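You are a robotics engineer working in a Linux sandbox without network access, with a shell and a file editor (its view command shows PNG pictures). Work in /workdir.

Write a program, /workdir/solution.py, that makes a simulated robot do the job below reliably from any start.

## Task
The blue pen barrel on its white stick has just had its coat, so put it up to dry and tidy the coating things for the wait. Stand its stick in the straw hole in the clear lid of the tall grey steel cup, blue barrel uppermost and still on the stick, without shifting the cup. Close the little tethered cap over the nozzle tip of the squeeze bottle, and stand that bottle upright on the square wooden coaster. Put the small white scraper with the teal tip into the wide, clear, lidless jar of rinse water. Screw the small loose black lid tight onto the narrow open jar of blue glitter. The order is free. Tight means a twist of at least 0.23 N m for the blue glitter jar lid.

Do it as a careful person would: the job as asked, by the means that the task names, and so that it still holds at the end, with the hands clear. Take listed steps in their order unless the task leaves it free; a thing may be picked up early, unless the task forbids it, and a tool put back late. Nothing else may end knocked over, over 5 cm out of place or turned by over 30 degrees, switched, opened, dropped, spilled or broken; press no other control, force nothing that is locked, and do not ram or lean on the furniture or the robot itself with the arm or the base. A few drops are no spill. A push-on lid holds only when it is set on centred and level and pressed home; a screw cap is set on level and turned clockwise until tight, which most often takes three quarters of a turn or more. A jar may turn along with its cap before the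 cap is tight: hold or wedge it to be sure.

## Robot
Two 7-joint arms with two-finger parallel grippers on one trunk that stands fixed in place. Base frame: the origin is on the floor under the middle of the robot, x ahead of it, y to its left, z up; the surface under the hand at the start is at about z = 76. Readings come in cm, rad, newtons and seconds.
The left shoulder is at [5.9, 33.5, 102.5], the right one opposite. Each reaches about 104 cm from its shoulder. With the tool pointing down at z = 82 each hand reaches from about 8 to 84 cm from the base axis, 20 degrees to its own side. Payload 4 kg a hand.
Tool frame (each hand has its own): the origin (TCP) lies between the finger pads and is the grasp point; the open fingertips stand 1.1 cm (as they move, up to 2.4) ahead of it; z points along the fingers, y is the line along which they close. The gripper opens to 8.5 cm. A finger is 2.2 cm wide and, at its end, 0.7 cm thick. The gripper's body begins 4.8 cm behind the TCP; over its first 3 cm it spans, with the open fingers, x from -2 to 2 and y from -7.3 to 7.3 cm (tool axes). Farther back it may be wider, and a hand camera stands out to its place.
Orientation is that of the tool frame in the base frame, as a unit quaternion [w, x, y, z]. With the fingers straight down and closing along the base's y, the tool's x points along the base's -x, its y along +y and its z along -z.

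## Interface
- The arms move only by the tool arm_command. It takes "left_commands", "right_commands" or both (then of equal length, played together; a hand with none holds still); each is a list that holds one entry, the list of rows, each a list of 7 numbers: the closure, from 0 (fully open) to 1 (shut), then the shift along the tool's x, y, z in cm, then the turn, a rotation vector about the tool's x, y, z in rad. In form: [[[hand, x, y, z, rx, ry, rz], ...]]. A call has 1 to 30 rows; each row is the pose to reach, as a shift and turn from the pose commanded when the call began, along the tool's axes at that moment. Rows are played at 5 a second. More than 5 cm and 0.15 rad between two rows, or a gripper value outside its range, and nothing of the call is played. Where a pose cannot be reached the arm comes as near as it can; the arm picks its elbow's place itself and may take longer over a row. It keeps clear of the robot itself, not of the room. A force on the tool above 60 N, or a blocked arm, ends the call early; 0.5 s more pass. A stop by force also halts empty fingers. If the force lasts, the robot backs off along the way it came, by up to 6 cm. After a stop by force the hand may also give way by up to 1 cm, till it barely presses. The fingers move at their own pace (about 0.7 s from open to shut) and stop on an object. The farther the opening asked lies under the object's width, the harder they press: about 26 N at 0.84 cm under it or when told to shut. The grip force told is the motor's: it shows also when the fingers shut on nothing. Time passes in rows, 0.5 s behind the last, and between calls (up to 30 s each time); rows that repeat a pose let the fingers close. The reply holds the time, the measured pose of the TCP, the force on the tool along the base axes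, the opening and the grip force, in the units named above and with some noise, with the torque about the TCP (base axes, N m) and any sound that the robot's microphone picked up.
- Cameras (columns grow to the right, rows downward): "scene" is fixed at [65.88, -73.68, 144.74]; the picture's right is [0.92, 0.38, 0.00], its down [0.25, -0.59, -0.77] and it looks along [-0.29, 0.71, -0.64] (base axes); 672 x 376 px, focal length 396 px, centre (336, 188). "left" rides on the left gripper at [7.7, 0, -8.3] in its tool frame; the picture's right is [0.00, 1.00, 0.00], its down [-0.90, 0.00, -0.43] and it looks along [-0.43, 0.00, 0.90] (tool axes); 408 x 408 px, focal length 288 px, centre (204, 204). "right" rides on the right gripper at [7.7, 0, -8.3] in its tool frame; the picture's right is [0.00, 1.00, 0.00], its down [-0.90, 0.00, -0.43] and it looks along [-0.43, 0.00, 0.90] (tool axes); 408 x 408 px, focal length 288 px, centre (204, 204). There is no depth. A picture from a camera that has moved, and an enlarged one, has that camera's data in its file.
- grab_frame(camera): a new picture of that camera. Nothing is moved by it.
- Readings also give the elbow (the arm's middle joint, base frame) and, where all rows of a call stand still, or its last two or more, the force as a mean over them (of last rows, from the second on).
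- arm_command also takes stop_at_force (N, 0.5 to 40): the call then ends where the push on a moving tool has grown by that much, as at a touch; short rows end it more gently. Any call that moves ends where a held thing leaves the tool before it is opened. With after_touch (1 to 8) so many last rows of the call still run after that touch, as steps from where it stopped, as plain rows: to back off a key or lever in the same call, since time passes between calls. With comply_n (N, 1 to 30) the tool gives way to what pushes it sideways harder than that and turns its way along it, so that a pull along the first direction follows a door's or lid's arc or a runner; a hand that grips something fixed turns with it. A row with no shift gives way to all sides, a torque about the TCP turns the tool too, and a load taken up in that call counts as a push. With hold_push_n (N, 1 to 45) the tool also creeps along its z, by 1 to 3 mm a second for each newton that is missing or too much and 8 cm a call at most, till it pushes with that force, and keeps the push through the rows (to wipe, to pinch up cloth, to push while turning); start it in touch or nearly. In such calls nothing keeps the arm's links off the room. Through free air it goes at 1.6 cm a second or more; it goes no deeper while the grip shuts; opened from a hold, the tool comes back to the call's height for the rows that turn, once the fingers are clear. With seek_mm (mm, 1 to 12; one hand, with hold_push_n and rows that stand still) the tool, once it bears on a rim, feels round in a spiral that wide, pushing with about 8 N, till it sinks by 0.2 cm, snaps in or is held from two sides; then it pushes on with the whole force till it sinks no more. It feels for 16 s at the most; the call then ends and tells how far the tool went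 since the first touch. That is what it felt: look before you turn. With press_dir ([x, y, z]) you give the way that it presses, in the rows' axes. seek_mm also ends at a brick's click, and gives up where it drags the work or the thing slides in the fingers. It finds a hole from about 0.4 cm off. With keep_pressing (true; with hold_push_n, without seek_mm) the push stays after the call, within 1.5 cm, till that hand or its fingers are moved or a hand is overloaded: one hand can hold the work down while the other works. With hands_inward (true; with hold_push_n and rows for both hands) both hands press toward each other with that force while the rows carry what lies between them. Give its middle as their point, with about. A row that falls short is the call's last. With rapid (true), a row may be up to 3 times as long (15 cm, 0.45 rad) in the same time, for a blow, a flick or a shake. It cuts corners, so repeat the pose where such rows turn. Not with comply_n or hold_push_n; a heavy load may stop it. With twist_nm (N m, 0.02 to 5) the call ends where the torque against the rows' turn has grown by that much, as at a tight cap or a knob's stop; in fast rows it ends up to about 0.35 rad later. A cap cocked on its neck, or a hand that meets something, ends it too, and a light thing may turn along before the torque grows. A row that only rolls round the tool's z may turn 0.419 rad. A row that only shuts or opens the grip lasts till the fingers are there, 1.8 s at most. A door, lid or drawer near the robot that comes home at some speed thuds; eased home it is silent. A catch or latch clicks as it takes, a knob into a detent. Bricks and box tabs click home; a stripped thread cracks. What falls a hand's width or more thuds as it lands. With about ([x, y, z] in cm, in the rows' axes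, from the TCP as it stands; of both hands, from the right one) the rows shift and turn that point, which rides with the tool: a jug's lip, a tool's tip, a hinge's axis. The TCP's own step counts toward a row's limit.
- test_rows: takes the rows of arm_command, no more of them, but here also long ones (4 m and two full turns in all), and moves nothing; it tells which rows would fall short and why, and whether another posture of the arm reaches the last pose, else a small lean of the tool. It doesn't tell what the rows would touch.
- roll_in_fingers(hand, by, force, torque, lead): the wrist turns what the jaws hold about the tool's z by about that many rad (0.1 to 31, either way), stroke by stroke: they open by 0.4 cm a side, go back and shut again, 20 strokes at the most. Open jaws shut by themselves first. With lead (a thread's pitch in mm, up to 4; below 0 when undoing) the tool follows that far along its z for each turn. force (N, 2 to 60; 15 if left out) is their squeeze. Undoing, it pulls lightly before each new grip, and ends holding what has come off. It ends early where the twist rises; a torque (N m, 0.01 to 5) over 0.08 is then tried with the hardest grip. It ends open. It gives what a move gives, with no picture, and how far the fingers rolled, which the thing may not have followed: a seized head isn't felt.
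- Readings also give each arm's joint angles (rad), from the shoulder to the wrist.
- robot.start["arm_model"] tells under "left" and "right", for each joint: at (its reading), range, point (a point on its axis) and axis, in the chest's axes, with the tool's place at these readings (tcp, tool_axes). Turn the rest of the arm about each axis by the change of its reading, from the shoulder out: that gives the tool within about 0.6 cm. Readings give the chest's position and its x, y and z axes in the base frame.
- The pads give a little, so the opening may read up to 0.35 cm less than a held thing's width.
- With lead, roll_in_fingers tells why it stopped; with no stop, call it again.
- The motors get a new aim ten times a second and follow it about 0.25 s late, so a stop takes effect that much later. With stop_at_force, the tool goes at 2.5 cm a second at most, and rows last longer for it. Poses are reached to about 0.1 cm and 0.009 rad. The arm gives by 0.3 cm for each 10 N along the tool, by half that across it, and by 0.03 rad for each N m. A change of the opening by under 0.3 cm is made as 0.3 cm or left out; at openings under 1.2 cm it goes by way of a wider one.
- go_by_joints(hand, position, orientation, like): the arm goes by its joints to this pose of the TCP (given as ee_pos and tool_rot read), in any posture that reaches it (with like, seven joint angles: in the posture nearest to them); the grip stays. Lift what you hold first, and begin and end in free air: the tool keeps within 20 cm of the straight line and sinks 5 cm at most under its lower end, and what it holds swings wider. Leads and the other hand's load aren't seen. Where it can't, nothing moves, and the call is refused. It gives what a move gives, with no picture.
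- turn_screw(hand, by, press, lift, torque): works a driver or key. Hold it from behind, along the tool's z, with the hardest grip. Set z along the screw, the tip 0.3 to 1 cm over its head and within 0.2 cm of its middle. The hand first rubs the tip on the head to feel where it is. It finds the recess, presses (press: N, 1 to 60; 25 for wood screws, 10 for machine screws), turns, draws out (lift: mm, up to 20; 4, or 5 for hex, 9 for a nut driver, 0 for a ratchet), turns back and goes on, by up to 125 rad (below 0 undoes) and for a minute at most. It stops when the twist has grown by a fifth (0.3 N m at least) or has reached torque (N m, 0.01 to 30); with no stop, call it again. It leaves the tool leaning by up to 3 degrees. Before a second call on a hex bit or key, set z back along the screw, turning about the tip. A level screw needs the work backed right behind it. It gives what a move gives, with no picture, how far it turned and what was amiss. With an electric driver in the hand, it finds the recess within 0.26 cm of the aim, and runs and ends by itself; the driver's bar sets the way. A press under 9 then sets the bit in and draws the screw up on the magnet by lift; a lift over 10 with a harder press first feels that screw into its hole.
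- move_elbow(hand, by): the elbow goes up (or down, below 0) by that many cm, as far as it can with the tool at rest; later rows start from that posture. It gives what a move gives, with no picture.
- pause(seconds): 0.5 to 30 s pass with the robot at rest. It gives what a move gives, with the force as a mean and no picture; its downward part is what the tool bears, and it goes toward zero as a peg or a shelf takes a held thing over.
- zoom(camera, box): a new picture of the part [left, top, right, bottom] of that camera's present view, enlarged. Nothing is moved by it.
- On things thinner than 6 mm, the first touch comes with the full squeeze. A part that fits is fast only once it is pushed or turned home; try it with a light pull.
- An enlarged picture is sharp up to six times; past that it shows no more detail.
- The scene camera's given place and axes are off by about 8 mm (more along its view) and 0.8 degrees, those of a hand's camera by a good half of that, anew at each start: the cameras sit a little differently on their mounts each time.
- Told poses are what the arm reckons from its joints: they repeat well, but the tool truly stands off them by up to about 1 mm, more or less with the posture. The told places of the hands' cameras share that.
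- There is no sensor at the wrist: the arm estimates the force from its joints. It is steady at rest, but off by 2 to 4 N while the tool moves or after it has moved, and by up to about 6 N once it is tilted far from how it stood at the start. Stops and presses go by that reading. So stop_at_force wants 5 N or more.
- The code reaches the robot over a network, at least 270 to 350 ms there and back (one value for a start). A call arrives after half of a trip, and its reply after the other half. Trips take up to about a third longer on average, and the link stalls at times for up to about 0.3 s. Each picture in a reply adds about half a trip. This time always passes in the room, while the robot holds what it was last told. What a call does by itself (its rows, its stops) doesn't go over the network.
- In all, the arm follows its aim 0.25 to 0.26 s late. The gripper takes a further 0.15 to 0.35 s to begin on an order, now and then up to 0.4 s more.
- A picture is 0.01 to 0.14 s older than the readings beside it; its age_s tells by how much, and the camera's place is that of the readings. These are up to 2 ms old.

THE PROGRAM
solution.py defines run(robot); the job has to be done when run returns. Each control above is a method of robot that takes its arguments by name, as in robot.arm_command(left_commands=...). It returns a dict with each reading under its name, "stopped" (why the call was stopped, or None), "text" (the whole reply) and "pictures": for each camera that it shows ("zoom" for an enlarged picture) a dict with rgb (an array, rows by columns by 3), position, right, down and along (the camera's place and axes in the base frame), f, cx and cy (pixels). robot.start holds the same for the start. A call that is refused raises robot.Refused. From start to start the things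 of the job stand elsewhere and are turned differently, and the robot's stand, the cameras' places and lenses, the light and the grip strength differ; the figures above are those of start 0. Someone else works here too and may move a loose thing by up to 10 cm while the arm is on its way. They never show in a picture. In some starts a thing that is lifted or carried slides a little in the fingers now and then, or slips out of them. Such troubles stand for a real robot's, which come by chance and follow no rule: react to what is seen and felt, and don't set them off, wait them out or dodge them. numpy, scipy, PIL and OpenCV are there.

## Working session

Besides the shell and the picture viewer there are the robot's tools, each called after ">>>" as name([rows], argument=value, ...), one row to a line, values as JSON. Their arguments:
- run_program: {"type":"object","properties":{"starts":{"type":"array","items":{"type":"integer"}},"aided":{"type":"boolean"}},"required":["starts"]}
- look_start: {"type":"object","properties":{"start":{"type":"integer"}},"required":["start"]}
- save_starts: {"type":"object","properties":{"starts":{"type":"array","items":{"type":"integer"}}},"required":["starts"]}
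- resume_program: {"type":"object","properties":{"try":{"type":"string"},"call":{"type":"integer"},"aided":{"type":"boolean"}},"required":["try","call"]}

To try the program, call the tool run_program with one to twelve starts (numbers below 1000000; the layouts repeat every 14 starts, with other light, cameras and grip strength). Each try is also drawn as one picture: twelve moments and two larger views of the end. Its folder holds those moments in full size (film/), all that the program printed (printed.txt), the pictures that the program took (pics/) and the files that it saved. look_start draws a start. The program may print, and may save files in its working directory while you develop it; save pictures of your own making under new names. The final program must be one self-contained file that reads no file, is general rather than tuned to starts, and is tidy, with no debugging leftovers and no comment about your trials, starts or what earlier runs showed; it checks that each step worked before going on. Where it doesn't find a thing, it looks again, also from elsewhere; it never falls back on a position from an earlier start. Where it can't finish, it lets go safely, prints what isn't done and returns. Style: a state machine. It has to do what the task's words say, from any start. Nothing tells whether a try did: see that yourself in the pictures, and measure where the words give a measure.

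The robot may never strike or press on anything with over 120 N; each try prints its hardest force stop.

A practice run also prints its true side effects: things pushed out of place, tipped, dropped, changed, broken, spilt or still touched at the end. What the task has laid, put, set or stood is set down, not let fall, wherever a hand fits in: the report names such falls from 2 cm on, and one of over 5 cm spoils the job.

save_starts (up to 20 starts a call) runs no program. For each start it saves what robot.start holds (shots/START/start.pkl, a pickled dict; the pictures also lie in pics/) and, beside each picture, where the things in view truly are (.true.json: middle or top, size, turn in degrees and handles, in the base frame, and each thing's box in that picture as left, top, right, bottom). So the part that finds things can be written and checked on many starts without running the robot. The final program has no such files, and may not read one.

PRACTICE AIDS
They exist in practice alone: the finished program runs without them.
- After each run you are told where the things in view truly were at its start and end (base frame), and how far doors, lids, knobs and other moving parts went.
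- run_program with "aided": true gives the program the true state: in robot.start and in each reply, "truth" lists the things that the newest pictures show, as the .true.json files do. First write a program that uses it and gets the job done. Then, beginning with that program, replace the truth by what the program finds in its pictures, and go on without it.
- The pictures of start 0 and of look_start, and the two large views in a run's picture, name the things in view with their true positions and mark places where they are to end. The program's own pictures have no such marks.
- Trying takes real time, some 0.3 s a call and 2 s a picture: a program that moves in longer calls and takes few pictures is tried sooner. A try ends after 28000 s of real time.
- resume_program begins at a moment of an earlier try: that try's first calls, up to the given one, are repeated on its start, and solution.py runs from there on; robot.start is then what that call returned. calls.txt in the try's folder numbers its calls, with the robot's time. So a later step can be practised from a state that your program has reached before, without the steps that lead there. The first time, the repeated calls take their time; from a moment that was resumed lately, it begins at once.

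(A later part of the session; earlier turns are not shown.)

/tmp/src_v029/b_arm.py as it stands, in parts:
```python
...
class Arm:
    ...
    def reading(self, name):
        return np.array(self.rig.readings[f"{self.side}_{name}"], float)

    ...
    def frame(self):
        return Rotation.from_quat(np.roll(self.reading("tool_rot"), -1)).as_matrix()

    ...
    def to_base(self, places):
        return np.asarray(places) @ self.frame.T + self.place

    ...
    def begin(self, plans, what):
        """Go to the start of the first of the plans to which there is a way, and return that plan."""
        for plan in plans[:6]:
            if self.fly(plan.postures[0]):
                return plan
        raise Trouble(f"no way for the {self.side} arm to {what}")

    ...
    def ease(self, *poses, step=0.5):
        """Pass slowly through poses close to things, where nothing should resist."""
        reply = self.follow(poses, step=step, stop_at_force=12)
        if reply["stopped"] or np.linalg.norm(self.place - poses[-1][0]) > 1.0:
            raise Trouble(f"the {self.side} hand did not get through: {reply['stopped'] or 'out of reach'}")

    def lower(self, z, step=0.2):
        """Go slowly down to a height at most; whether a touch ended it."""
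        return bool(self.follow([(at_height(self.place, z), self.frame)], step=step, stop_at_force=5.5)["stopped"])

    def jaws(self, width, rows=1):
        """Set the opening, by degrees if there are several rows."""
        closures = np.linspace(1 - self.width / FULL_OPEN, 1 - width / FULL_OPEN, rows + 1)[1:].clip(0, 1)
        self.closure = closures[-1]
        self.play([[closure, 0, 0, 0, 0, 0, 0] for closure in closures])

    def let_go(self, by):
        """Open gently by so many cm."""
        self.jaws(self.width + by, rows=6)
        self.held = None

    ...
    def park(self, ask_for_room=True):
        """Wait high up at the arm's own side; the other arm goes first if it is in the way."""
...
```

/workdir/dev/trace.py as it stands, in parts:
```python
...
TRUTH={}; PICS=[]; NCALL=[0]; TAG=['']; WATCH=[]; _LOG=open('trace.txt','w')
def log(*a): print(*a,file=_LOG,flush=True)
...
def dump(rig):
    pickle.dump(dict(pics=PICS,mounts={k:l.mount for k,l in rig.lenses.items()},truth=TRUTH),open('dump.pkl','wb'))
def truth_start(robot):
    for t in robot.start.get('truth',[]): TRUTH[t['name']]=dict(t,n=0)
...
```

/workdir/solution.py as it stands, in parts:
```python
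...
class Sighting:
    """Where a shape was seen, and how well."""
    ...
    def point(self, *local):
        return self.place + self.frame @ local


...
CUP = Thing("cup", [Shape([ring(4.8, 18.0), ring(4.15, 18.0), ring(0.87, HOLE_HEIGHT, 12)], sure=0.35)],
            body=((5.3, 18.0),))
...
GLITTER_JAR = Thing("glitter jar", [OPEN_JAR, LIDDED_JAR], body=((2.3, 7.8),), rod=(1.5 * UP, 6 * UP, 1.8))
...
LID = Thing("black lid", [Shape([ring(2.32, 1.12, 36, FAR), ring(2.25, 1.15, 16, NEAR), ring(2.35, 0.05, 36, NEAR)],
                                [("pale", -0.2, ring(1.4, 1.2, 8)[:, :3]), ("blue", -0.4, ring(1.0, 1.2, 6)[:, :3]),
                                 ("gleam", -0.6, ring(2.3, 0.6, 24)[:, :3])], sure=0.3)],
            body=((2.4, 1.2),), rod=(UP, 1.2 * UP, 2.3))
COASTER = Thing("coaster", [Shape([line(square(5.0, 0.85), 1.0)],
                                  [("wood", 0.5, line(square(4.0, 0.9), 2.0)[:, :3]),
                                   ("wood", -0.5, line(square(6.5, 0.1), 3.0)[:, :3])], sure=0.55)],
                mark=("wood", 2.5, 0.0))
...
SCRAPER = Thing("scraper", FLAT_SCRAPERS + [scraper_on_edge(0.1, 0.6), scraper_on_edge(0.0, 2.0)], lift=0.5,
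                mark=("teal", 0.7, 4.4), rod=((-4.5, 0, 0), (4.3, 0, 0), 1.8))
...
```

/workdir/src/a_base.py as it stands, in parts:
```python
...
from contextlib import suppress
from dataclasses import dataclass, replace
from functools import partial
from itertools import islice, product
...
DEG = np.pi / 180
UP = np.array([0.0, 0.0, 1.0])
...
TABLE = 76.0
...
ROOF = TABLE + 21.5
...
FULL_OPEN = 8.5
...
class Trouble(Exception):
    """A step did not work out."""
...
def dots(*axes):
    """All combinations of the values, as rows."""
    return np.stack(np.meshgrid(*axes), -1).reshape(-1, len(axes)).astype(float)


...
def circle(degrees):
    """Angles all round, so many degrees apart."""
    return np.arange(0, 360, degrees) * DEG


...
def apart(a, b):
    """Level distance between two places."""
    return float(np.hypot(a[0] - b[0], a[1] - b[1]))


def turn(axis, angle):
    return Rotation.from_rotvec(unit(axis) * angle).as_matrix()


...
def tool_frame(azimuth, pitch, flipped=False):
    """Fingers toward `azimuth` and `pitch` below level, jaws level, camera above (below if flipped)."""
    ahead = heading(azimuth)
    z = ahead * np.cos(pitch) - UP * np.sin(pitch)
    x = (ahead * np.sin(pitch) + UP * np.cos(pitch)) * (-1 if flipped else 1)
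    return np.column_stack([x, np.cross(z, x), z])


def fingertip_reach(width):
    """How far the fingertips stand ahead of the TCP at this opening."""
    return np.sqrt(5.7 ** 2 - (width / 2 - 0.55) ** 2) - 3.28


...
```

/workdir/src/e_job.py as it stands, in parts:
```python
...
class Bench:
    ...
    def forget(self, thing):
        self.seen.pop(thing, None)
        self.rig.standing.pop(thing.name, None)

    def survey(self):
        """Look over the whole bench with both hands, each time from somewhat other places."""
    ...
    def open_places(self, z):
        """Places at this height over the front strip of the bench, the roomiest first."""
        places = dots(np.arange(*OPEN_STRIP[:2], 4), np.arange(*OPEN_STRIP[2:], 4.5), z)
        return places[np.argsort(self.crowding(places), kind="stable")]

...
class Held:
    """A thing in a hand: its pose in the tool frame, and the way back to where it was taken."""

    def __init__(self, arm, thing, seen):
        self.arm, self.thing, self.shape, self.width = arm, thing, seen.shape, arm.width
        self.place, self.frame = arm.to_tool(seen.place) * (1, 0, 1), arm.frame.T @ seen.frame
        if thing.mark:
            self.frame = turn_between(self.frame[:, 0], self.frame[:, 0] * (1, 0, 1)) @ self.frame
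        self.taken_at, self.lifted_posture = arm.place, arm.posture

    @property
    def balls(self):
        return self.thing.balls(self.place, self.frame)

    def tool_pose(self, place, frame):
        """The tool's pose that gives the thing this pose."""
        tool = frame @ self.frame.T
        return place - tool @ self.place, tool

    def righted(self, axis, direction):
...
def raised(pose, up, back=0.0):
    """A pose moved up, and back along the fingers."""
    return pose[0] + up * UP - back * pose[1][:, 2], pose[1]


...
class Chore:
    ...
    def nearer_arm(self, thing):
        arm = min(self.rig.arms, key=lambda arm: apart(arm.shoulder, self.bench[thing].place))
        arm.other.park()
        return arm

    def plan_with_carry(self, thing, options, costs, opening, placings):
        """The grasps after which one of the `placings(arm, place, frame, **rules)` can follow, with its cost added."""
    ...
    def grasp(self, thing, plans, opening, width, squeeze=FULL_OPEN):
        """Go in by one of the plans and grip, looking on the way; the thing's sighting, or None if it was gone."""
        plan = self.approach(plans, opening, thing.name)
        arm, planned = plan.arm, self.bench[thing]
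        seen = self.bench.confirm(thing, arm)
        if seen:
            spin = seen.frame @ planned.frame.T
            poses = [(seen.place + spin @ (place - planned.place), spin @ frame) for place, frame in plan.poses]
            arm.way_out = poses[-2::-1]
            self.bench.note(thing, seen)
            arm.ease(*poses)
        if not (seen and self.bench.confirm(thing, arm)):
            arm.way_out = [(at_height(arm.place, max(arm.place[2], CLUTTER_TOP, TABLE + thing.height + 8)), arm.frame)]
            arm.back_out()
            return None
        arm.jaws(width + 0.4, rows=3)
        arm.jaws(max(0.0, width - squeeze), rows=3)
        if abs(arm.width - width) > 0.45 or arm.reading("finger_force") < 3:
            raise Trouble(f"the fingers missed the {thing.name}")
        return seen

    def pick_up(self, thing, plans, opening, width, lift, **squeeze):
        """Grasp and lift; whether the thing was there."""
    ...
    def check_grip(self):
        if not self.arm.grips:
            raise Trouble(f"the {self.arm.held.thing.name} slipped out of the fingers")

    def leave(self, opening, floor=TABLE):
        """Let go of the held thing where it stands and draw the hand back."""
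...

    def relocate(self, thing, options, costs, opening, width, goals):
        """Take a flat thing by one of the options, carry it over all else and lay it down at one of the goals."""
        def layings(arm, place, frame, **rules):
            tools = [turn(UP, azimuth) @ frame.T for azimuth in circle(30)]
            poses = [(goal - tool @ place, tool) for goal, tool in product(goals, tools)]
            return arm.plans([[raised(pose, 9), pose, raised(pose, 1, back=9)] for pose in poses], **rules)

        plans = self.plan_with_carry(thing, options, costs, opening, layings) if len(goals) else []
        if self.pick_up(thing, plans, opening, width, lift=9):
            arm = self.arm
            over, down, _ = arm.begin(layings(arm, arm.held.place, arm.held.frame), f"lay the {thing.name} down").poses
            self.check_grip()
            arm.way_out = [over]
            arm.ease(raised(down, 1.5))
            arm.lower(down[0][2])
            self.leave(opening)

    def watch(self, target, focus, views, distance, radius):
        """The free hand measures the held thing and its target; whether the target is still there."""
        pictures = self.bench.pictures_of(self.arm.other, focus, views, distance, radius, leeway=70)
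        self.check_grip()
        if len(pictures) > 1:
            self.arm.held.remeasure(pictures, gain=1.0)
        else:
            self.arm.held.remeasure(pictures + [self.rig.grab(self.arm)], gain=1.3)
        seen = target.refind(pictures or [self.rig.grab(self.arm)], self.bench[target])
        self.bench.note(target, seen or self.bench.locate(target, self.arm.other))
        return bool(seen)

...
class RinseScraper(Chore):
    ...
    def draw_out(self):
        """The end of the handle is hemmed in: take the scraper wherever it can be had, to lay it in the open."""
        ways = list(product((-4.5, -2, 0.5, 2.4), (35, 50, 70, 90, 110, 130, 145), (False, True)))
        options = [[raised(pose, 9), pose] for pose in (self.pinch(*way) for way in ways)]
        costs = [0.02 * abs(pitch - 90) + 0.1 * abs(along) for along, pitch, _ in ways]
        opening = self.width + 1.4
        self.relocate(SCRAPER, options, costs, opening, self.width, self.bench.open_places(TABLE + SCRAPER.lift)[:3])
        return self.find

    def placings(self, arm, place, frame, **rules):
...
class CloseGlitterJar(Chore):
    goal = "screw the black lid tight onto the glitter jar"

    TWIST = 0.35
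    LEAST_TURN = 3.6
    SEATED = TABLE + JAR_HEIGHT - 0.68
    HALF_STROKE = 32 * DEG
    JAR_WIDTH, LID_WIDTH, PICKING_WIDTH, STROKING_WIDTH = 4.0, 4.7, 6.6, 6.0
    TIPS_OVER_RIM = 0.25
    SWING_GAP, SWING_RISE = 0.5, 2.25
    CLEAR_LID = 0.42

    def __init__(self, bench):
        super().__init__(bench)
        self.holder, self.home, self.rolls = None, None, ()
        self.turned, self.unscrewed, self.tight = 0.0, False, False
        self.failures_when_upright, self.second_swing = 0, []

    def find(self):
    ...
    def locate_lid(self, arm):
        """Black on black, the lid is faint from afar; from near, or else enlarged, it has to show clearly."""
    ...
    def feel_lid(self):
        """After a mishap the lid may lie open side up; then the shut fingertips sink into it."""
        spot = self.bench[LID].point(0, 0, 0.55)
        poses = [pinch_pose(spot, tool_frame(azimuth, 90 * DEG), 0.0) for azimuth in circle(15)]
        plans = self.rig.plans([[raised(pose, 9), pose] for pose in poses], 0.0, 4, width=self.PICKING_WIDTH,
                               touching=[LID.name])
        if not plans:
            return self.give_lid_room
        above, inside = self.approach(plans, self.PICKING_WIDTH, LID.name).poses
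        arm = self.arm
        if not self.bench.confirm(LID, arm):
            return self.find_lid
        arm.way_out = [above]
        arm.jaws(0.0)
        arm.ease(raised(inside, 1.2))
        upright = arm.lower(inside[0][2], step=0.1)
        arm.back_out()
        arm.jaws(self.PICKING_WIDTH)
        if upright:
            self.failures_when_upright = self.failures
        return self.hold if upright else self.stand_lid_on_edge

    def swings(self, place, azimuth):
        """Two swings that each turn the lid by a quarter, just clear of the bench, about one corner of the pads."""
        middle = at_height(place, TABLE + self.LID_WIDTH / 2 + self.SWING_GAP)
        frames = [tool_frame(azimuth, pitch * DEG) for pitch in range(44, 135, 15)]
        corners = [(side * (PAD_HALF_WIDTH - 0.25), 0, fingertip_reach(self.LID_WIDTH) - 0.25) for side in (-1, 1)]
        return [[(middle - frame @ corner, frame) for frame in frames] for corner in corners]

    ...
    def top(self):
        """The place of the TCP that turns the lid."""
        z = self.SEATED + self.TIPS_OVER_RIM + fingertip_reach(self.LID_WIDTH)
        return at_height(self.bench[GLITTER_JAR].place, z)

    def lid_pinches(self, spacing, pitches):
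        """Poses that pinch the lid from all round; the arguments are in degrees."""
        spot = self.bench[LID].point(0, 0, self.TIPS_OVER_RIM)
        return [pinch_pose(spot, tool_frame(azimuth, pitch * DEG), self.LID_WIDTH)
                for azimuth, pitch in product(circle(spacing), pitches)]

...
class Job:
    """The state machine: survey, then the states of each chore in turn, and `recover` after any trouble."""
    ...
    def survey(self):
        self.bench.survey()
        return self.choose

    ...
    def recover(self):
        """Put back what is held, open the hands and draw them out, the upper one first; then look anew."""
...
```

>>> run_program(starts=[1,12,20,75,0,9], aided=true)

```text
start 1: the program ran to its end; ended at 166 s after 63 calls; force stops 0; side effects: none; picture: runs/032_start1/film.png
truly, at the start (base frame, cm): bottle tip cap middle [60.6, -9.3, 94.4], turned to 72.0 degrees (shut 0.0, open 100.0); squeeze bottle middle [58.4, -7.7, 84.2], turned 158.0 degrees; wooden coaster middle [60.3, 11.5, 76.5], turned -13.0 degrees; silicone scraper middle [27.7, 15.1, 76.5], turned -177.0 degrees; rinse water jar middle [32.9, 29.1, 80.5], turned 158.0 degrees; blue glitter jar middle [41.8, 31.4, 79.7], turned -148.0 degrees; pen stick middle [55.0, -28.2, 76.7], turned 127.0 degrees; tumbler middle [57.0, -56.9, 85.8], turned -83.0 degrees; left turner arm middle [55.2, -42.0, 85.8], turned to 0.0 degrees (shut 0.0, open 360.0); right turner arm middle [64.9, -55.9, 85.8], turned to -0.0 degrees (shut 0.0, open 360.0); blue glitter jar lid middle [44.0, 20.0, 76.6], turned -90.0 degrees; clear cup lid middle [43.0, -9.6, 93.2], turned -90.0 degrees; tile coaster middle [54.5, 28.5, 76.4], turned -86.0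 degrees; nozzle cap middle [58.4, -7.7, 93.5], turned 158.0 degrees; crumpled paper scrap middle [39.9, -11.0, 89.0], turned -7.0 degrees
truly, at the end (base frame, cm): bottle tip cap middle [60.6, -9.3, 94.4], turned to 72.0 degrees (shut 0.0, open 100.0); squeeze bottle middle [58.4, -7.7, 84.2], turned 158.0 degrees; wooden coaster middle [60.3, 11.5, 76.5], turned -13.0 degrees; silicone scraper middle [27.7, 15.1, 76.5], turned -177.0 degrees; rinse water jar middle [32.9, 29.1, 80.5], turned 158.0 degrees; blue glitter jar middle [41.8, 31.4, 79.7], turned -148.0 degrees; pen stick middle [55.0, -28.2, 76.7], turned 127.0 degrees; blue glitter jar lid middle [32.5, 6.2, 76.6], turned 62.0 degrees; steel drying cup middle [43.0, -10.0, 84.6], turned -90.0 degrees; crumpled paper scrap middle [39.9, -11.0, 89.0], turned -7.0 degrees; clear cup lid middle [43.0, -9.6, 93.2], turned -90.0 degrees; tile coaster middle [54.5, 28.5, 76.4], turned -86.0 degrees; crumpled paper scrap middle [44.3, -12.9, 88.7], turned -26.0 degrees; nozzle cap middle [58.4, -7.7, 93.5], turned 158.0 degrees; medicine cup middle [65.5, 24.0, 78.0], turned -60.0 degrees; tumbler middle [57.0, -56.9, 85.8], turned -83.0 degrees
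truly, parts that move: bottle tip cap turns from 0 (shut) to 100 (open) degrees: 72 at the start, 72 to 72 on the way, 72 at the end; left turner arm turns from 0 (shut) to 360 (open) degrees: 0 at the start, 0 to 0 on the way, 0 at the end; right turner arm turns from 0 (shut) to 360 (open) degrees: -0 at the start, -0 to -0 on the way, -0 at the end
TROUBLE the black lid slipped out of the fingers

start 12: the program ran to its end; ended at 145 s after 54 calls; force stops 0; side effects: none; picture: runs/032_start12/film.png
truly, at the start (base frame, cm): bottle tip cap middle [73.4, 11.5, 94.4], turned to 72.0 degrees (shut 0.0, open 100.0); squeeze bottle middle [72.1, 13.9, 84.2], turned 132.0 degrees; wooden coaster middle [59.7, 4.3, 76.5], turned -159.0 degrees; silicone scraper middle [30.2, -2.8, 76.5], turned 168.0 degrees; rinse water jar middle [43.5, 6.2, 80.5], turned 159.0 degrees; blue glitter jar middle [33.2, 11.3, 79.7], turned 177.0 degrees; pen stick middle [55.0, -28.2, 76.7], turned 127.0 degrees; drying cup straw hole top [43.0, -10.0, 83.9], turned -90.0 degrees; clear cup lid middle [43.0, -9.6, 93.2], turned -90.0 degrees; crumpled paper scrap middle [40.2, -8.9, 89.0], turned -51.0 degrees; crumpled paper scrap middle [41.8, -13.0, 88.6], turned -119.0 degrees; crumpled paper scrap middle [41.8, -7.4, 89.1], turned 116.0 degrees; crumpled paper scrap middle [44.3, -12.9, 88.7], turned -26.0 degrees; crumpled paper scrap middle [44.3, -7.1, 88.7], turned -142.0 degrees; crumpled paper scrap middle [43.1, -13.2, 87.3], turned 100.0 degrees; crumpled paper scrap middle [42.8, -6.8, 87.6], turned 100.0 degrees
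truly, at the end (base frame, cm): bottle tip cap middle [73.4, 11.5, 94.4], turned to 72.0 degrees (shut 0.0, open 100.0); squeeze bottle middle [72.1, 13.9, 84.2], turned 132.0 degrees; wooden coaster middle [59.7, 4.3, 76.5], turned -159.0 degrees; silicone scraper middle [30.2, -2.8, 76.5], turned 168.0 degrees; rinse water jar middle [43.5, 6.2, 80.5], turned 159.0 degrees; blue glitter jar middle [33.2, 11.3, 79.7], turned 177.0 degrees; pen stick middle [55.0, -28.2, 76.7], turned 127.0 degrees; blue glitter jar lid middle [38.0, 29.9, 76.6], turned 90.0 degrees; tile coaster middle [54.5, 28.5, 76.4], turned -86.0 degrees; medicine cup middle [65.5, 24.0, 78.0], turned -60.0 degrees; medicine cup middle [70.5, 28.5, 78.0], turned -85.0 degrees; crumpled paper scrap middle [44.3, -7.1, 88.7], turned -142.0 degrees; crumpled paper scrap middle [41.8, -7.4, 89.1], turned 116.0 degrees; steel drying cup middle [43.0, -10.0, 84.6], turned -90.0 degrees; tumbler middle [57.0, -56.9, 85.8], turned -83.0 degrees; left turner arm middle [55.2, -42.1, 85.8], turned to 0.0 degrees (shut 0.0, open 360.0)
truly, parts that move: bottle tip cap turns from 0 (shut) to 100 (open) degrees: 72 at the start, 72 to 72 on the way, 72 at the end; left turner arm turns from 0 (shut) to 360 (open) degrees: 0 at the start, 0 to 0 on the way, 0 at the end
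TROUBLE the black lid slipped out of the fingers

start 20: the program ran to its end; ended at 797 s after 301 calls; force stops 0; side effects: none; picture: runs/032_start20/film.png
truly, at the start (base frame, cm): bottle tip cap middle [78.2, 9.6, 94.4], turned to 72.0 degrees (shut 0.0, open 100.0); squeeze bottle middle [78.2, 12.3, 84.2], turned 105.0 degrees; wooden coaster middle [64.8, 4.1, 76.5], turned 40.0 degrees; silicone scraper middle [38.8, 1.7, 76.5], turned 124.0 degrees; rinse water jar middle [30.9, 30.6, 80.5], turned -142.0 degrees; blue glitter jar middle [37.9, 12.1, 79.7], turned -122.0 degrees; pen stick middle [60.0, -28.2, 76.7], turned 127.0 degrees; drying cup straw hole top [48.0, -10.0, 83.9], turned -90.0 degrees; clear cup lid middle [48.0, -9.6, 93.2], turned -90.0 degrees; crumpled paper scrap middle [44.9, -11.0, 89.0], turned -7.0 degrees; crumpled paper scrap middle [46.8, -13.0, 88.6], turned -119.0 degrees; crumpled paper scrap middle [45.2, -8.9, 89.0], turned -51.0 degrees; crumpled paper scrap middle [49.3, -12.9, 88.7], turned -26.0 degrees; crumpled paper scrap middle [46.8, -7.4, 89.1], turned 116.0 degrees; crumpled paper scrap middle [45.5, -12.0, 87.6], turned -124.0 degrees; crumpled paper scrap middle [48.1, -13.2, 87.3], turned 100.0 degrees
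truly, at the end (base frame, cm): bottle tip cap middle [78.2, 9.6, 94.4], turned to 72.0 degrees (shut 0.0, open 100.0); squeeze bottle middle [78.2, 12.3, 84.2], turned 105.0 degrees; wooden coaster middle [64.8, 4.1, 76.5], turned 40.0 degrees; silicone scraper middle [38.8, 1.7, 76.5], turned 124.0 degrees; rinse water jar middle [30.9, 30.6, 80.5], turned -142.0 degrees; blue glitter jar middle [37.5, 11.8, 79.7], turned -122.0 degrees; pen stick middle [60.0, -28.2, 76.7], turned 127.0 degrees; tumbler middle [62.0, -56.9, 85.8], turned -83.0 degrees; left turner arm middle [60.2, -42.1, 85.8], turned to 0.0 degrees (shut 0.0, open 360.0)
truly, parts that move: bottle tip cap turns from 0 (shut) to 100 (open) degrees: 72 at the start, 72 to 72 on the way, 72 at the end; left turner arm turns from 0 (shut) to 360 (open) degrees: 0 at the start, 0 to 0 on the way, 0 at the end; right turner arm turns from 0 (shut) to 360 (open) degrees: -0 at the start, -0 to -0 on the way, -0 at the end; scale tare button slides from 0 (shut) to 2 (open) mm: -0 at the start, -0 to -0 on the way, -0 at the end
lid put at [ 42.99 -19.03  76.  ] tilt 180
Trouble in 'find_lid' (screw the black lid tight onto the glitter jar): the black lid is not where it was
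Done: screw the black lid tight onto the glitter jar

start 75: the program ran to its end; ended at 141 s after 53 calls; force stops 0; side effects: none; picture: runs/032_start75/film.png
truly, at the start (base frame, cm): bottle tip cap middle [65.1, -5.4, 94.4], turned to 72.0 degrees (shut 0.0, open 100.0); squeeze bottle middle [63.6, -7.7, 84.2], turned -110.0 degrees; wooden coaster middle [63.9, 12.1, 76.5], turned -21.0 degrees; silicone scraper middle [42.2, 10.3, 76.5], turned 78.0 degrees; rinse water jar middle [28.2, 42.2, 80.5], turned -27.0 degrees; blue glitter jar middle [30.2, -6.2, 79.7], turned -164.0 degrees; pen stick middle [55.0, -28.2, 76.7], turned 127.0 degrees; clear cup lid middle [43.0, -9.6, 93.2], turned -90.0 degrees; crumpled paper scrap middle [44.3, -12.9, 88.7], turned -26.0 degrees; crumpled paper scrap middle [41.8, -13.0, 88.6], turned -119.0 degrees; crumpled paper scrap middle [39.9, -11.0, 89.0], turned -7.0 degrees; crumpled paper scrap middle [40.2, -8.9, 89.0], turned -51.0 degrees; crumpled paper scrap middle [41.8, -7.4, 89.1], turned 116.0 degrees; crumpled paper scrap middle [44.3, -7.1, 88.7], turned -142.0 degrees; crumpled paper scrap middle [43.1, -13.2, 87.3], turned 100.0 degrees; crumpled paper scrap middle [40.5, -12.0, 87.6], turned -124.0 degrees
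truly, at the end (base frame, cm): 
truly, parts that move: bottle tip cap turns from 0 (shut) to 100 (open) degrees: 72 at the start, 72 to 72 on the way, 72 at the end; left turner arm turns from 0 (shut) to 360 (open) degrees: 0 at the start, 0 to 0 on the way, 0 at the end; right turner arm turns from 0 (shut) to 360 (open) degrees: -0 at the start, -0 to -0 on the way, -0 at the end; stand pole slides from 0 (shut) to 130 (open) mm: 0.1 at the start, 0.1 to 0.1 on the way, 0.1 at the end; stand twist clutch turns from 0 (shut) to 90 (open) degrees: 0 at the start, 0 to 0 on the way, 0 at the end
TROUBLE the black lid slipped out of the fingers

start 0: the program ran to its end; ended at 628 s after 235 calls; force stops 0; side effects: drying cup tipped; drying cup was pushed out of place; paper scrap was pushed out of place; picture: runs/032_start0/film.png
truly, at the start (base frame, cm): bottle tip cap middle [60.4, -3.1, 94.4], turned to 72.0 degrees (shut 0.0, open 100.0); squeeze bottle middle [59.0, -5.4, 84.2], turned -107.0 degrees; wooden coaster middle [70.9, 13.1, 76.5], turned 70.0 degrees; silicone scraper middle [24.2, -12.6, 76.5], turned 53.0 degrees; rinse water jar middle [29.5, 31.0, 80.5], turned -160.0 degrees; blue glitter jar middle [37.7, 14.6, 79.7], turned 123.0 degrees; pen stick middle [55.0, -28.2, 76.7], turned 127.0 degrees; drying cup straw hole top [43.0, -10.0, 83.9], turned -90.0 degrees; clear cup lid middle [43.0, -9.6, 93.2], turned -90.0 degrees; crumpled paper scrap middle [40.2, -8.9, 89.0], turned -51.0 degrees; crumpled paper scrap middle [41.8, -13.0, 88.6], turned -119.0 degrees; crumpled paper scrap middle [41.8, -7.4, 89.1], turned 116.0 degrees; crumpled paper scrap middle [44.3, -12.9, 88.7], turned -26.0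 degrees; crumpled paper scrap middle [44.3, -7.1, 88.7], turned -142.0 degrees; crumpled paper scrap middle [43.1, -13.2, 87.3], turned 100.0 degrees; crumpled paper scrap middle [42.8, -6.8, 87.6], turned 100.0 degrees
truly, at the end (base frame, cm): bottle tip cap middle [60.4, -3.1, 94.4], turned to 72.0 degrees (shut 0.0, open 100.0); squeeze bottle middle [59.0, -5.4, 84.2], turned -107.0 degrees; wooden coaster middle [70.9, 13.1, 76.5], turned 70.0 degrees; silicone scraper middle [24.2, -12.6, 76.5], turned 53.0 degrees; rinse water jar middle [29.5, 31.0, 80.5], turned -160.0 degrees; blue glitter jar middle [37.8, 14.4, 79.7], turned 120.0 degrees; pen stick middle [55.0, -28.2, 76.7], turned 127.0 degrees; drying cup straw hole top [45.0, 4.9, 80.3], turned 143.0 degrees; tumbler middle [57.0, -56.9, 85.8], turned -83.0 degrees; left turner arm middle [55.2, -42.1, 85.8], turned to 0.0 degrees (shut 0.0, open 360.0)
truly, parts that move: bottle tip cap turns from 0 (shut) to 100 (open) degrees: 72 at the start, 72 to 72 on the way, 72 at the end; left turner arm turns from 0 (shut) to 360 (open) degrees: 0 at the start, 0 to 0 on the way, 0 at the end; phone holder turns from 0 (shut) to 80 (open) degrees: 0 at the start, 0 to 0 on the way, 0 at the end; stand pole slides from 0 (shut) to 130 (open) mm: 0.1 at the start, 0.1 to 0.1 on the way, 0.1 at the end; phone holder jaw slides from 0 (shut) to 28 (open) mm: -0 at the start, -0 to -0 on the way, -0 at the end; stand twist clutch turns from 0 (shut) to 90 (open) degrees: 0 at the start, 0 to 0 on the way, 0 at the end
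lid put at [ 37.95 -19.    76.  ] tilt 180
Done: screw the black lid tight onto the glitter jar

start 9: the program ran to its end; ended at 120 s after 44 calls; force stops 0; side effects: scraper is still touched; picture: runs/032_start9/film.png
truly, at the start (base frame, cm): bottle tip cap middle [61.5, -7.7, 94.4], turned to 72.0 degrees (shut 0.0, open 100.0); squeeze bottle middle [60.0, -10.0, 84.2], turned -109.0 degrees; wooden coaster middle [60.5, 9.4, 76.5], turned -145.0 degrees; silicone scraper middle [33.6, 16.9, 76.5], turned -153.0 degrees; rinse water jar middle [34.6, 44.7, 80.5], turned 60.0 degrees; blue glitter jar middle [32.9, -3.8, 79.7], turned 65.0 degrees; pen stick middle [55.0, -28.2, 76.7], turned 127.0 degrees; drying cup straw hole top [43.0, -10.0, 83.9], turned -90.0 degrees; clear cup lid middle [43.0, -9.6, 93.2], turned -90.0 degrees; crumpled paper scrap middle [39.9, -11.0, 89.0], turned -7.0 degrees; crumpled paper scrap middle [40.2, -8.9, 89.0], turned -51.0 degrees; crumpled paper scrap middle [41.8, -13.0, 88.6], turned -119.0 degrees; crumpled paper scrap middle [41.8, -7.4, 89.1], turned 116.0 degrees; crumpled paper scrap middle [44.3, -12.9, 88.7], turned -26.0 degrees; crumpled paper scrap middle [40.5, -12.0, 87.6], turned -124.0 degrees; crumpled paper scrap middle [44.3, -7.1, 88.7], turned -142.0 degrees
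truly, at the end (base frame, cm): bottle tip cap middle [61.5, -7.7, 94.4], turned to 72.0 degrees (shut 0.0, open 100.0); squeeze bottle middle [60.0, -10.0, 84.2], turned -109.0 degrees; wooden coaster middle [60.5, 9.4, 76.5], turned -145.0 degrees; silicone scraper middle [33.6, 17.0, 76.5], turned -153.0 degrees; rinse water jar middle [34.6, 44.7, 80.5], turned 60.0 degrees; blue glitter jar middle [32.9, -3.8, 79.7], turned 65.0 degrees; pen stick middle [55.0, -28.2, 76.7], turned 127.0 degrees; blue glitter jar lid middle [34.1, 13.7, 76.6], turned -90.0 degrees; crumpled paper scrap middle [40.2, -8.9, 89.0], turned -51.0 degrees; steel drying cup middle [43.0, -10.0, 84.6], turned -90.0 degrees; tile coaster middle [54.5, 28.5, 76.4], turned -86.0 degrees; crumpled paper scrap middle [39.9, -11.0, 89.0], turned -7.0 degrees; crumpled paper scrap middle [40.5, -12.0, 87.6], turned -124.0 degrees; clear cup lid middle [43.0, -9.6, 93.2], turned -90.0 degrees; crumpled paper scrap middle [41.8, -13.0, 88.6], turned -119.0 degrees; medicine cup middle [65.5, 24.0, 78.0], turned -60.0 degrees
truly, parts that move: bottle tip cap turns from 0 (shut) to 100 (open) degrees: 72 at the start, 72 to 72 on the way, 72 at the end; left turner arm turns from 0 (shut) to 360 (open) degrees: 0 at the start, 0 to 0 on the way, 0 at the end; right turner arm turns from 0 (shut) to 360 (open) degrees: -0 at the start, -0 to -0 on the way, -0 at the end
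TROUBLE the left hand did not get through: stopped in row 25 (left hand): the force on the tool changed by as much as was asked; the commanded pose now lies on the row's line, as far along as the tool got
```

```bash
cd /workdir; for s in 1 12 75; do echo "--- $s"; grep -B11 -m1 TROUB runs/032_start$s/trace.txt | sed 's/T=\[[^]]*\]//' | cut -c1-150; done; echo --- 0; grep -n "cup lid\|^== Close\|####" runs/032_start0/trace.txt | cut -c1-100 | head -30
```

```text
--- 1
[58 t=148.3] arm l p=[34.32  9.58 80.76] F=[ 0.4 -0.2 -0.7]  w=4.64 gf=24.8  
   ~~ r jar lid:[33.9, 9.0, 78.9] y-119.0 t0
[59 t=152.9] arm l p=[32.95  7.15 79.62] F=[-1.   0.3  0.6]  w=4.64 gf=24.5 {'stop_at_force': 12} 
   ~~ r jar lid:[33.9, 8.8, 79.0] y-13.0 t90
[60 t=154.9] arm l p=[32.96  7.23 79.01] F=[ 0.6  0.5 -1.8]  w=4.64 gf=24.4 {'stop_at_force': 5.5} 
   ~~ r jar lid:[33.9, 8.9, 78.4] y-17.0 t90
[61 t=157.2] arm l p=[32.95  7.23 79.01] F=[ 0.6  0.6 -1.8]  w=5.76 gf=0.0  
   ~~ r jar lid:[32.5, 6.2, 76.6] y62.0 t180
== CloseGlitterJar.lay_lid_over cpu=25
[62 t=162.8] arm l p=[34.87 10.55 79.04] F=[-0.7  1.9  1. ]  w=5.76 gf=0.2 {'stop_at_force': 12} 
[63 t=166.2] arm l p=[34.86 10.54 79.05] F=[-0.8  1.9  1. ]  w=0.0 gf=18.0  
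!! TROUBLE the black lid slipped out of the fingers
--- 12
[49 t=126.5] arm l p=[38.04 26.05 80.75] F=[ 1.2  1.7 -0.6]  w=4.69 gf=33.6  
   ~~ r jar lid:[38.1, 27.0, 78.8] y-90.0 t0
[50 t=131.1] arm l p=[38.13 28.88 79.71] F=[-1.  -0.7  0.8]  w=4.69 gf=33.4 {'stop_at_force': 12} 
   ~~ r jar lid:[38.1, 26.9, 78.7] y31.0 t90
[51 t=133.3] arm l p=[38.04 28.88 79.31] F=[-0.4 -0.8  2.6]  w=4.69 gf=33.8 {'stop_at_force': 5.5} ['stopped in row 6 (left hand): the force on the to
   ~~ r jar lid:[38.0, 26.9, 78.3] y32.0 t90
[52 t=135.5] arm l p=[38.03 28.88 79.31] F=[-0.6 -0.8  2. ]  w=5.71 gf=0.1  
   ~~ r jar lid:[38.0, 29.9, 76.6] y90.0 t180
== CloseGlitterJar.lay_lid_over cpu=25
[53 t=140.9] arm l p=[38.09 24.91 78.99] F=[0.6 1.2 2.5]  w=5.71 gf=0.0 {'stop_at_force': 12} 
[54 t=145.2] arm l p=[38.02 24.94 79.  ] F=[1.2 1.1 2.4]  w=0.0 gf=27.3  
!! TROUBLE the black lid slipped out of the fingers
--- 75
[47 t=121.2] arm l p=[33.78  8.57 78.53] F=[0.  0.2 0.2]  w=4.63 gf=41.4  
[48 t=123.1] arm l p=[33.76  8.56 80.76] F=[ 0.3  0.1 -1.4]  w=4.63 gf=42.1  
   ~~ r jar lid:[34.1, 9.1, 78.9] y-120.0 t0
[49 t=127.7] arm l p=[35.1  10.78 79.69] F=[-3.5 -0.1  1.7]  w=4.63 gf=41.7 {'stop_at_force': 12} 
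   ~~ r jar lid:[34.1, 9.1, 79.0] y36.0 t90
[50 t=129.8] arm l p=[35.09 10.8  79.05] F=[-3.7 -1.2  3.1]  w=4.63 gf=41.7 {'stop_at_force': 5.5} 
   ~~ r jar lid:[34.1, 9.1, 78.4] y16.0 t90
[51 t=132.2] arm l p=[35.09 10.8  79.05] F=[-3.9 -1.2  3.1]  w=5.72 gf=0.1  
== CloseGlitterJar.lay_lid_over cpu=23
[52 t=137.8] arm l p=[33.08  7.42 79.01] F=[ 0.9  0.4 -1.2]  w=5.72 gf=0.1 {'stop_at_force': 12} 
[53 t=140.8] arm l p=[33.09  7.43 79.04] F=[ 0.8  0.5 -1.1]  w=0.0 gf=33.1  
!! TROUBLE the black lid slipped out of the fingers
--- 0
42:== CloseGlitterJar.stand_lid_on_edge cpu=22
43:== CloseGlitterJar.give_lid_room cpu=22
74:== CloseGlitterJar.stand_lid_on_edge cpu=25
98:== CloseGlitterJar.lay_lid_over cpu=26
133:######
137:   ~~ r cup lid:[50.9, 12.1, 80.8] y143.0 t87
172:== CloseGlitterJar.find cpu=40
178:== CloseGlitterJar.find_lid cpu=41
184:== CloseGlitterJar.feel_lid cpu=41
185:== CloseGlitterJar.give_lid_room cpu=41
208:== CloseGlitterJar.find_lid cpu=44
214:== CloseGlitterJar.feel_lid cpu=44
228:== CloseGlitterJar.stand_lid_on_edge cpu=45
252:== CloseGlitterJar.lay_lid_over cpu=46
262:== CloseGlitterJar.find_lid cpu=46
267:== CloseGlitterJar.feel_lid cpu=47
281:== CloseGlitterJar.hold cpu=47
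298:== CloseGlitterJar.pick cpu=52
314:== CloseGlitterJar.carry cpu=53
319:== CloseGlitterJar.seat cpu=53
324:== CloseGlitterJar.tighten cpu=53
354:== CloseGlitterJar.release cpu=54
361:== CloseGlitterJar.return_jar cpu=54
362:== CloseGlitterJar.check cpu=54
```

```bash
cd /workdir; sed -n 120,140p runs/032_start0/trace.txt | sed 's/T=\[[^]]*\]//' | cut -c1-170; ls runs/032_start0/film; grep -B6 -m1 TROUB runs/032_start20/trace.txt | grep fit | cut -c1-120;  sed -n '/#####/,$p' runs/032_start20/trace.txt | grep -m3 "fit black" | cut -c1-120
```

```text
[73 t=197.0] arm l p=[30.01 -0.37 78.63] F=[-0.6 -0.2  1.2]  w=4.76 gf=26.0  
[74 t=199.1] arm l p=[29.92 -0.39 87.59] F=[-0.1 -0.5  0.2]  w=4.76 gf=25.8  
   ~~ r jar lid:[30.1, -0.2, 85.6] y-14.0 t180
[75 t=201.7] go_ l p=[ 29.31 -19.05 106.63] F=[-0.1 -0.5  1.2]  w=4.76 gf=25.5 dq=0.02  
   ~~ r jar lid:[29.4, -20.0, 104.8] y-60.0 t152
[76 t=203.9] go_ l p=[ 37.57 -18.9   87.6 ] F=[0.8 0.2 0.9]  w=4.76 gf=25.7 dq=0.03  
   ~~ r jar lid:[37.8, -18.9, 85.6] y-75.0 t180
[77 t=207.8] arm l p=[ 37.51 -19.02  80.12] F=[ 0.1 -0.5  0.9]  w=4.76 gf=25.9 {'stop_at_force': 12} 
   ~~ r jar lid:[37.7, -19.0, 78.1] y-75.0 t180
[78 t=210.2] arm l p=[ 37.54 -19.    78.67] F=[0.5 0.9 1. ]  w=4.76 gf=26.1 {'stop_at_force': 5.5} 
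   ~~ r jar lid:[37.8, -19.0, 76.7] y-75.0 t180
[79 t=213.4] arm l p=[ 37.52 -18.98  78.65] F=[0.8 0.3 1.1]  w=6.12 gf=0.1  
[80 t=216.3] arm l p=[ 31.75 -18.88  86.6 ] F=[ 1.   0.  -0.1]  w=6.12 gf=0.1  
######
== Job.survey cpu=27
[81 t=222.3] go_ l p=[43.28  3.73 96.97] F=[ 0.7 -0.6 -0.3]  w=6.12 gf=0.1 dq=0.01  ['heard: thud']
[82 t=228.2] go_ l p=[ 41.5   16.09 109.71] F=[-0.4 -0.7 -0.1]  w=6.12 gf=0.0 dq=0.11  
   ~~ r cup lid:[50.9, 12.1, 80.8] y143.0 t87
[83 t=232.3] go_ l p=[ 38.14  26.79 103.85] F=[0.8 0.4 0.4]  w=6.12 gf=0.1 dq=0.01  
[84] grab_frame left #19
[85 t=235.4] go_ l p=[ 43.62  22.54 102.78] F=[1.  0.1 0.3]  w=6.12 gf=0.1 dq=0.01  
00_0s.png
01_28s.png
02_71s.png
03_100s.png
04_128s.png
05_169s.png
06_208s.png
07_265s.png
08_331s.png
09_409s.png
10_510s.png
11_628s.png
   fit black lid0 pics=[28, 29, 30] 0.10 UNSURE at [74.55 55.96 76.  ] err=[31.75 75.16] 0.2s
   fit black lid0 pics=[28, 29, 30] 0.24 UNSURE at [83.7  51.72 76.  ] err=[40.9  70.92] 0.4s
   fit black lid0 pics=[28, 29, 30] 0.24 UNSURE at [83.7  51.72 76.  ] err=[40.9  70.92] 0.4s
   fit black lid0 pics=8 0.31 at [74.58 55.28 76.  ] err=[31.78 74.48] 2.0s
   fit black lid0 pics=[28] 0.10 UNSURE at [74.69 56.24 76.  ] err=[31.89 75.44] 0.1s
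   fit black lid0 pics=[28] 0.24 UNSURE at [84.04 51.78 76.  ] err=[41.24 70.98] 0.1s
```

View /workdir/runs/032_start0/film.png

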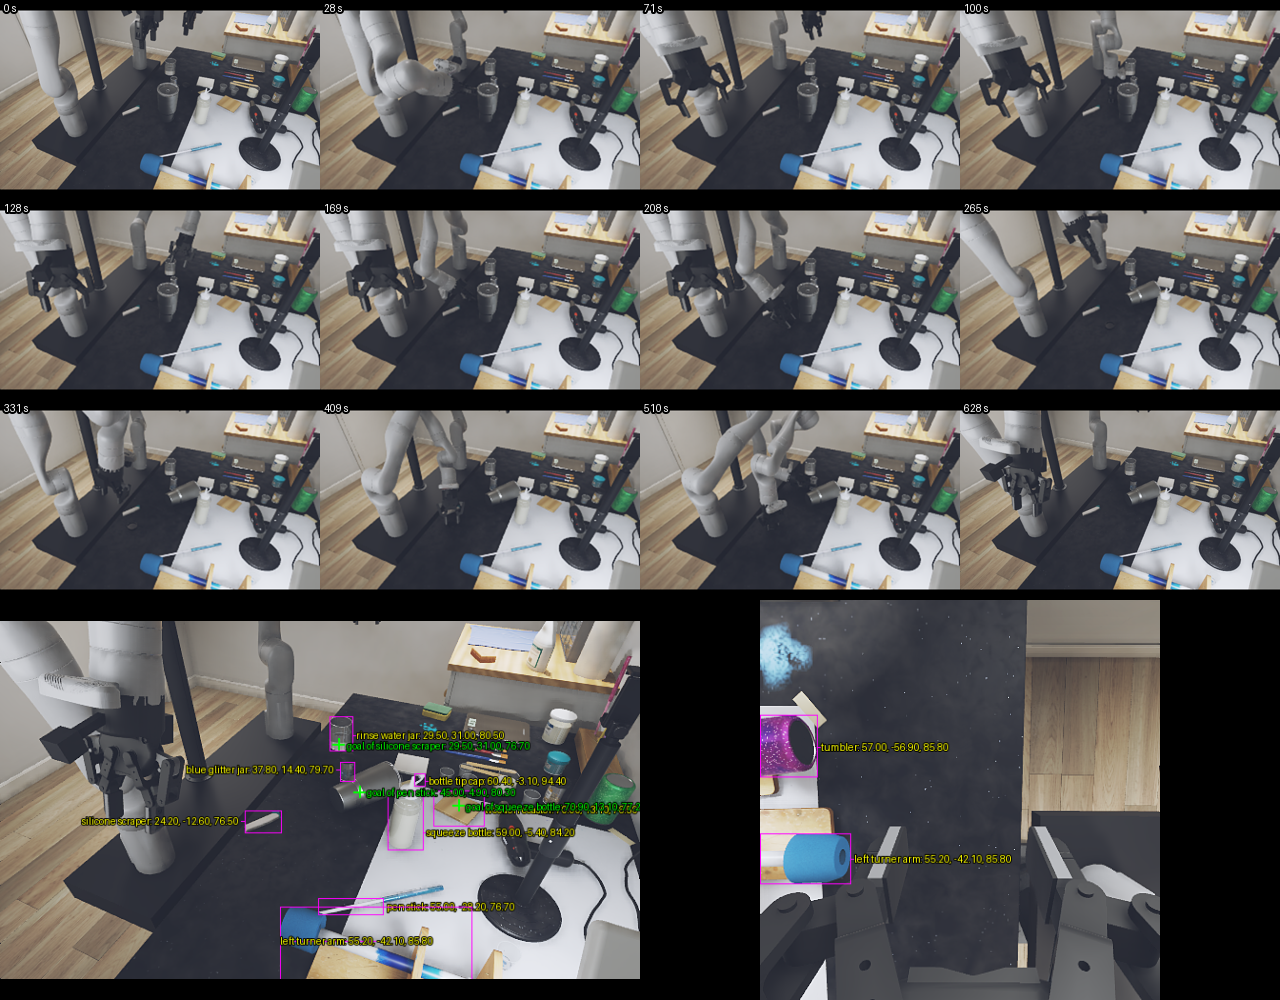

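```bash
cd /workdir; python3 - <<'E'
p='src/e_job.py'; s=open(p).read()
a=s.index('    def relocate(self, thing, options'); b=s.index('    def watch(self, target, focus')
s=s[:a]+'''    def layings(self, thing, arm, place, frame, **rules):
        """Plans that hold a flat thing level over a roomy place and then on it."""
        tools = [turn(UP, azimuth) @ frame.T for azimuth in circle(30)]
        poses = [(goal - tool @ place, tool)
                 for goal in self.bench.open_places(TABLE + thing.lift)[:3] for tool in tools]
        return arm.plans([[raised(pose, 9), pose, raised(pose, 1, back=9)] for pose in poses], **rules)

    def lay_down(self):
        arm, held = self.arm, self.arm.held
        plans = self.layings(held.thing, arm, held.place, held.frame)
        over, pose, _ = arm.begin(plans, f"lay the {held.thing.name} down").poses
        self.check_grip()
        arm.way_out = [over]
        arm.ease(raised(pose, 1.5))
        arm.lower(pose[0][2])
        self.leave(held.width + 2)
        return self.find

'''+s[b:]
s=s.replace('''        self.relocate(SCRAPER, options, costs, opening, self.width, self.bench.open_places(TABLE + SCRAPER.lift)[:3])
        return self.find
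''','''        plans = self.plan_with_carry(SCRAPER, options, costs, opening, partial(self.layings, SCRAPER))
        return self.lay_down if self.pick_up(SCRAPER, plans, opening, self.width, lift=9) else self.find
''')
a=s.index('    def swings(self, place, azimuth):'); b=s.index('    @property\n    def top(self):')
s=s[:a]+'''    def lift_lid(self, placings):
        """Take the lid wherever it can be had, so that one of the placings can follow; whether it was there."""
        poses = self.lid_pinches(20, (40, 55, 70, 90))
        options, slants = [[raised(pose, 9), pose] for pose in poses], [4 * (1 + frame[2, 2]) for _, frame in poses]
        plans = self.plan_with_carry(LID, options, slants, self.STROKING_WIDTH, placings)
        return self.pick_up(LID, plans, self.STROKING_WIDTH, self.LID_WIDTH, lift=9)

    def give_lid_room(self):
        return self.lay_down if self.lift_lid(partial(self.layings, LID)) else self.find_lid

    def offerings(self, arm, place, frame, **rules):
        """Plans that hold the lid out between the arms, with the side that it lay on toward the other hand."""
        tools = [tool_frame(arm.sign * 90 * DEG, 0.0) @ turn(UP, roll) @ frame.T for roll in circle(30)]
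        poses = [(spot - tool @ place, tool) for spot, tool in product(dots((34, 42), 0, ROOF + 8), tools)]
        return arm.plans([[pose, raised(pose, 0, back=10)] for pose in poses], **rules)

    def offer_lid(self):
        if not self.lift_lid(self.offerings):
            return self.find_lid
        arm = self.arm
        arm.begin(self.offerings(arm, arm.held.place, arm.held.frame), "hold the lid out")
        self.check_grip()
        return self.take_lid_over

    def take_lid_over(self):
        """The other hand takes the lid by its closed side, with its fingers crosswise to those that hold it."""
        giver, taker = self.arm, self.arm.other
        axis = giver.frame @ giver.held.frame[:, 2]
        rim = giver.to_base(giver.held.place) + LID.height * axis
        place = rim - (self.TIPS_OVER_RIM + fingertip_reach(self.LID_WIDTH)) * axis
        poses = [(place, np.column_stack([x, np.cross(axis, x), axis])) for x in np.outer((1, -1), giver.frame[:, 1])]
        taker.jaws(self.PICKING_WIDTH)
        plans = taker.plans([[raised(pose, 0, back=10), pose] for pose in poses],
                            other=giver.balls(giver.posture, load=np.zeros((0, 4))))
        before, pose = taker.begin(plans, "take the lid over").poses
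        taker.way_out = [before]
        taker.ease(pose)
        self.grip(taker, LID, self.LID_WIDTH)
        taker.held = Held(taker, LID, Sighting(giver.held.shape, rim, taker.frame * (1, -1, -1), 1.0))
        taker.held.taken_at[2], taker.way_out, self.arm = giver.held.taken_at[2], [], taker
        giver.let_go(1.8)
        giver.ease(raised((giver.place, giver.frame), 0, back=10))
        giver.park()
        return self.lay_down

'''+s[b:]
s=s.replace("return self.hold if upright else self.stand_lid_on_edge","return self.hold if upright else self.offer_lid")
s=s.replace('''        arm.jaws(width + 0.4, rows=3)
        arm.jaws(max(0.0, width - squeeze), rows=3)
        if abs(arm.width - width) > 0.45 or arm.reading("finger_force") < 3:
            raise Trouble(f"the fingers missed the {thing.name}")
        return seen
''','''        arm.grip(thing, width, squeeze)
        return seen
''')
s=s.replace("self.grip(taker, LID, self.LID_WIDTH)","taker.grip(LID, self.LID_WIDTH)")
s=s.replace("    SWING_GAP, SWING_RISE = 0.5, 2.25\n","").replace("self.failures_when_upright, self.second_swing = 0, []","self.failures_when_upright = 0")
open(p,'w').write(s)
p='src/b_arm.py'; s=open(p).read()
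s=s.replace('''    def let_go(self, by):''','''    def grip(self, thing, width, squeeze=FULL_OPEN):
        """Shut gently on a thing of this width, asking for an opening that is `squeeze` under it."""
        self.jaws(width + 0.4, rows=3)
        self.jaws(max(0.0, width - squeeze), rows=3)
        if abs(self.width - width) > 0.45 or self.reading("finger_force") < 3:
            raise Trouble(f"the fingers missed the {thing.name}")

    def let_go(self, by):''')
open(p,'w').write(s)
p='src/a_base.py'; s=open(p).read()
s=s.replace('dataclass, replace\n','dataclass\n'); open(p,'w').write(s)
p='dev/mocklid.py'; s=open(p).read()
s=s.replace('lay_lid_over','take_lid_over').replace('stand_lid_on_edge','offer_lid')
s=s.replace("def take_lid_over(self): n=","def take_lid_over(self): self.rig.robot.obj[self.arm.other.side]=4.7; n=")
open(p,'w').write(s)
E
awk 'length>120{print FILENAME": "FNR}' src/*.py
cat > dev/flip.py <<'E'

# ---- dev: turn the lid over, put it somewhere, then let the job close the jar
SPOTS=[(1.6,7.5),(13,12),(-7,40),(7,7),(-5,-9),(-17,22),(9,22),(-7,12)]
def run(robot):
    truth_start(robot)
    job=Job(robot); c=job.chores[1]; b=job.bench
    k=int(robot.start['pictures']['left']['rgb'].sum())%len(SPOTS)
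    try:
        job.survey(); c.locate_lid(c.nearer_arm(LID))
        job.rig.standing['scr']=[(*b[SCRAPER].point(d,0,0)[:2],2,TABLE+1) for d in(-4,0,4)]
        s=c.offer_lid
        while s!=c.find:
            s=s()
            if s==c.find_lid: s(); s=c.offer_lid
        c.locate_lid(c.nearer_arm(LID))
        goals=[b[CUP].place+[*SPOTS[(k+i)%len(SPOTS)],0] for i in range(len(SPOTS))]
        goals=[g for g in goals if all(apart(g,b[t].place)>r for t,r in((SCRAPER,8),(COASTER,9),(GLITTER_JAR,6)))]
        for g in goals:
            b.open_places=lambda z:[g]
            try: c.give_lid_room()(); break
            except Trouble as e:
                if c.arm.held: raise
        del b.open_places
        print('lid put at',b[LID].place,'tilt',TRUTH['blue glitter jar lid'].get('tilt')); b.forget(LID); log('######')
        job.chores=[c]; job.chore=c; c.failures=1; job.recover(); job.run()
    except Trouble as e: print('TROUBLE',e)
    except Exception: log(traceback.format_exc()); raise
    finally: dump(job.rig)
E
(timeout 570 python3 dev/mocklid.py 0 14 > /tmp/m1.txt 2>&1 &  timeout 570 python3 dev/mocklid.py 21 35 > /tmp/m2.txt 2>&1; wait); sed 's/array//g' /tmp/m1.txt /tmp/m2.txt | cut -c1-420 | tail -20
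cat src/*.py dev/trace.py dev/full.py dev/flip.py > solution.py; python3 -c "import solution"; rm -f trace.txt
```

```text
0 ok (0, 1); 1 ok (0, 1); 2 ok (0, 1); 3 ok (0, 1); 4 ok (0, 1); 5 ok (0, 1); 6 ok (0, 1); 7 ok (0, 1); 8 ok (0, 1); 9 ({'lid': ([ 36., -11.]), 'jar': ([33., -4.]), 'water': ([35., 45.]), 'cup': ([ 43., -10.])}, 3, ['NOT DONE: screw the black lid ..NOT DONE: screw the black lid tight onto the glitt', "Trouble in 'give_lid_room' (sc..no way to reach the black lid"]) (2, 0)
10 ok (0, 1); 11 ok (0, 1); 12 ok (0, 1); 13 ok (0, 1); 
21 ok (0, 1); 22 ok (0, 1); 23 ok (0, 1); 24 ok (0, 1); 25 ok (0, 1); 26 ok (0, 1); 27 ok (0, 1); 28 ok (0, 1); 29 ok (0, 1); 30 ok (0, 1); 31 ok (1, 1); 32 ok (0, 1); 33 ok (0, 1); 34 ok (0, 1); 
```

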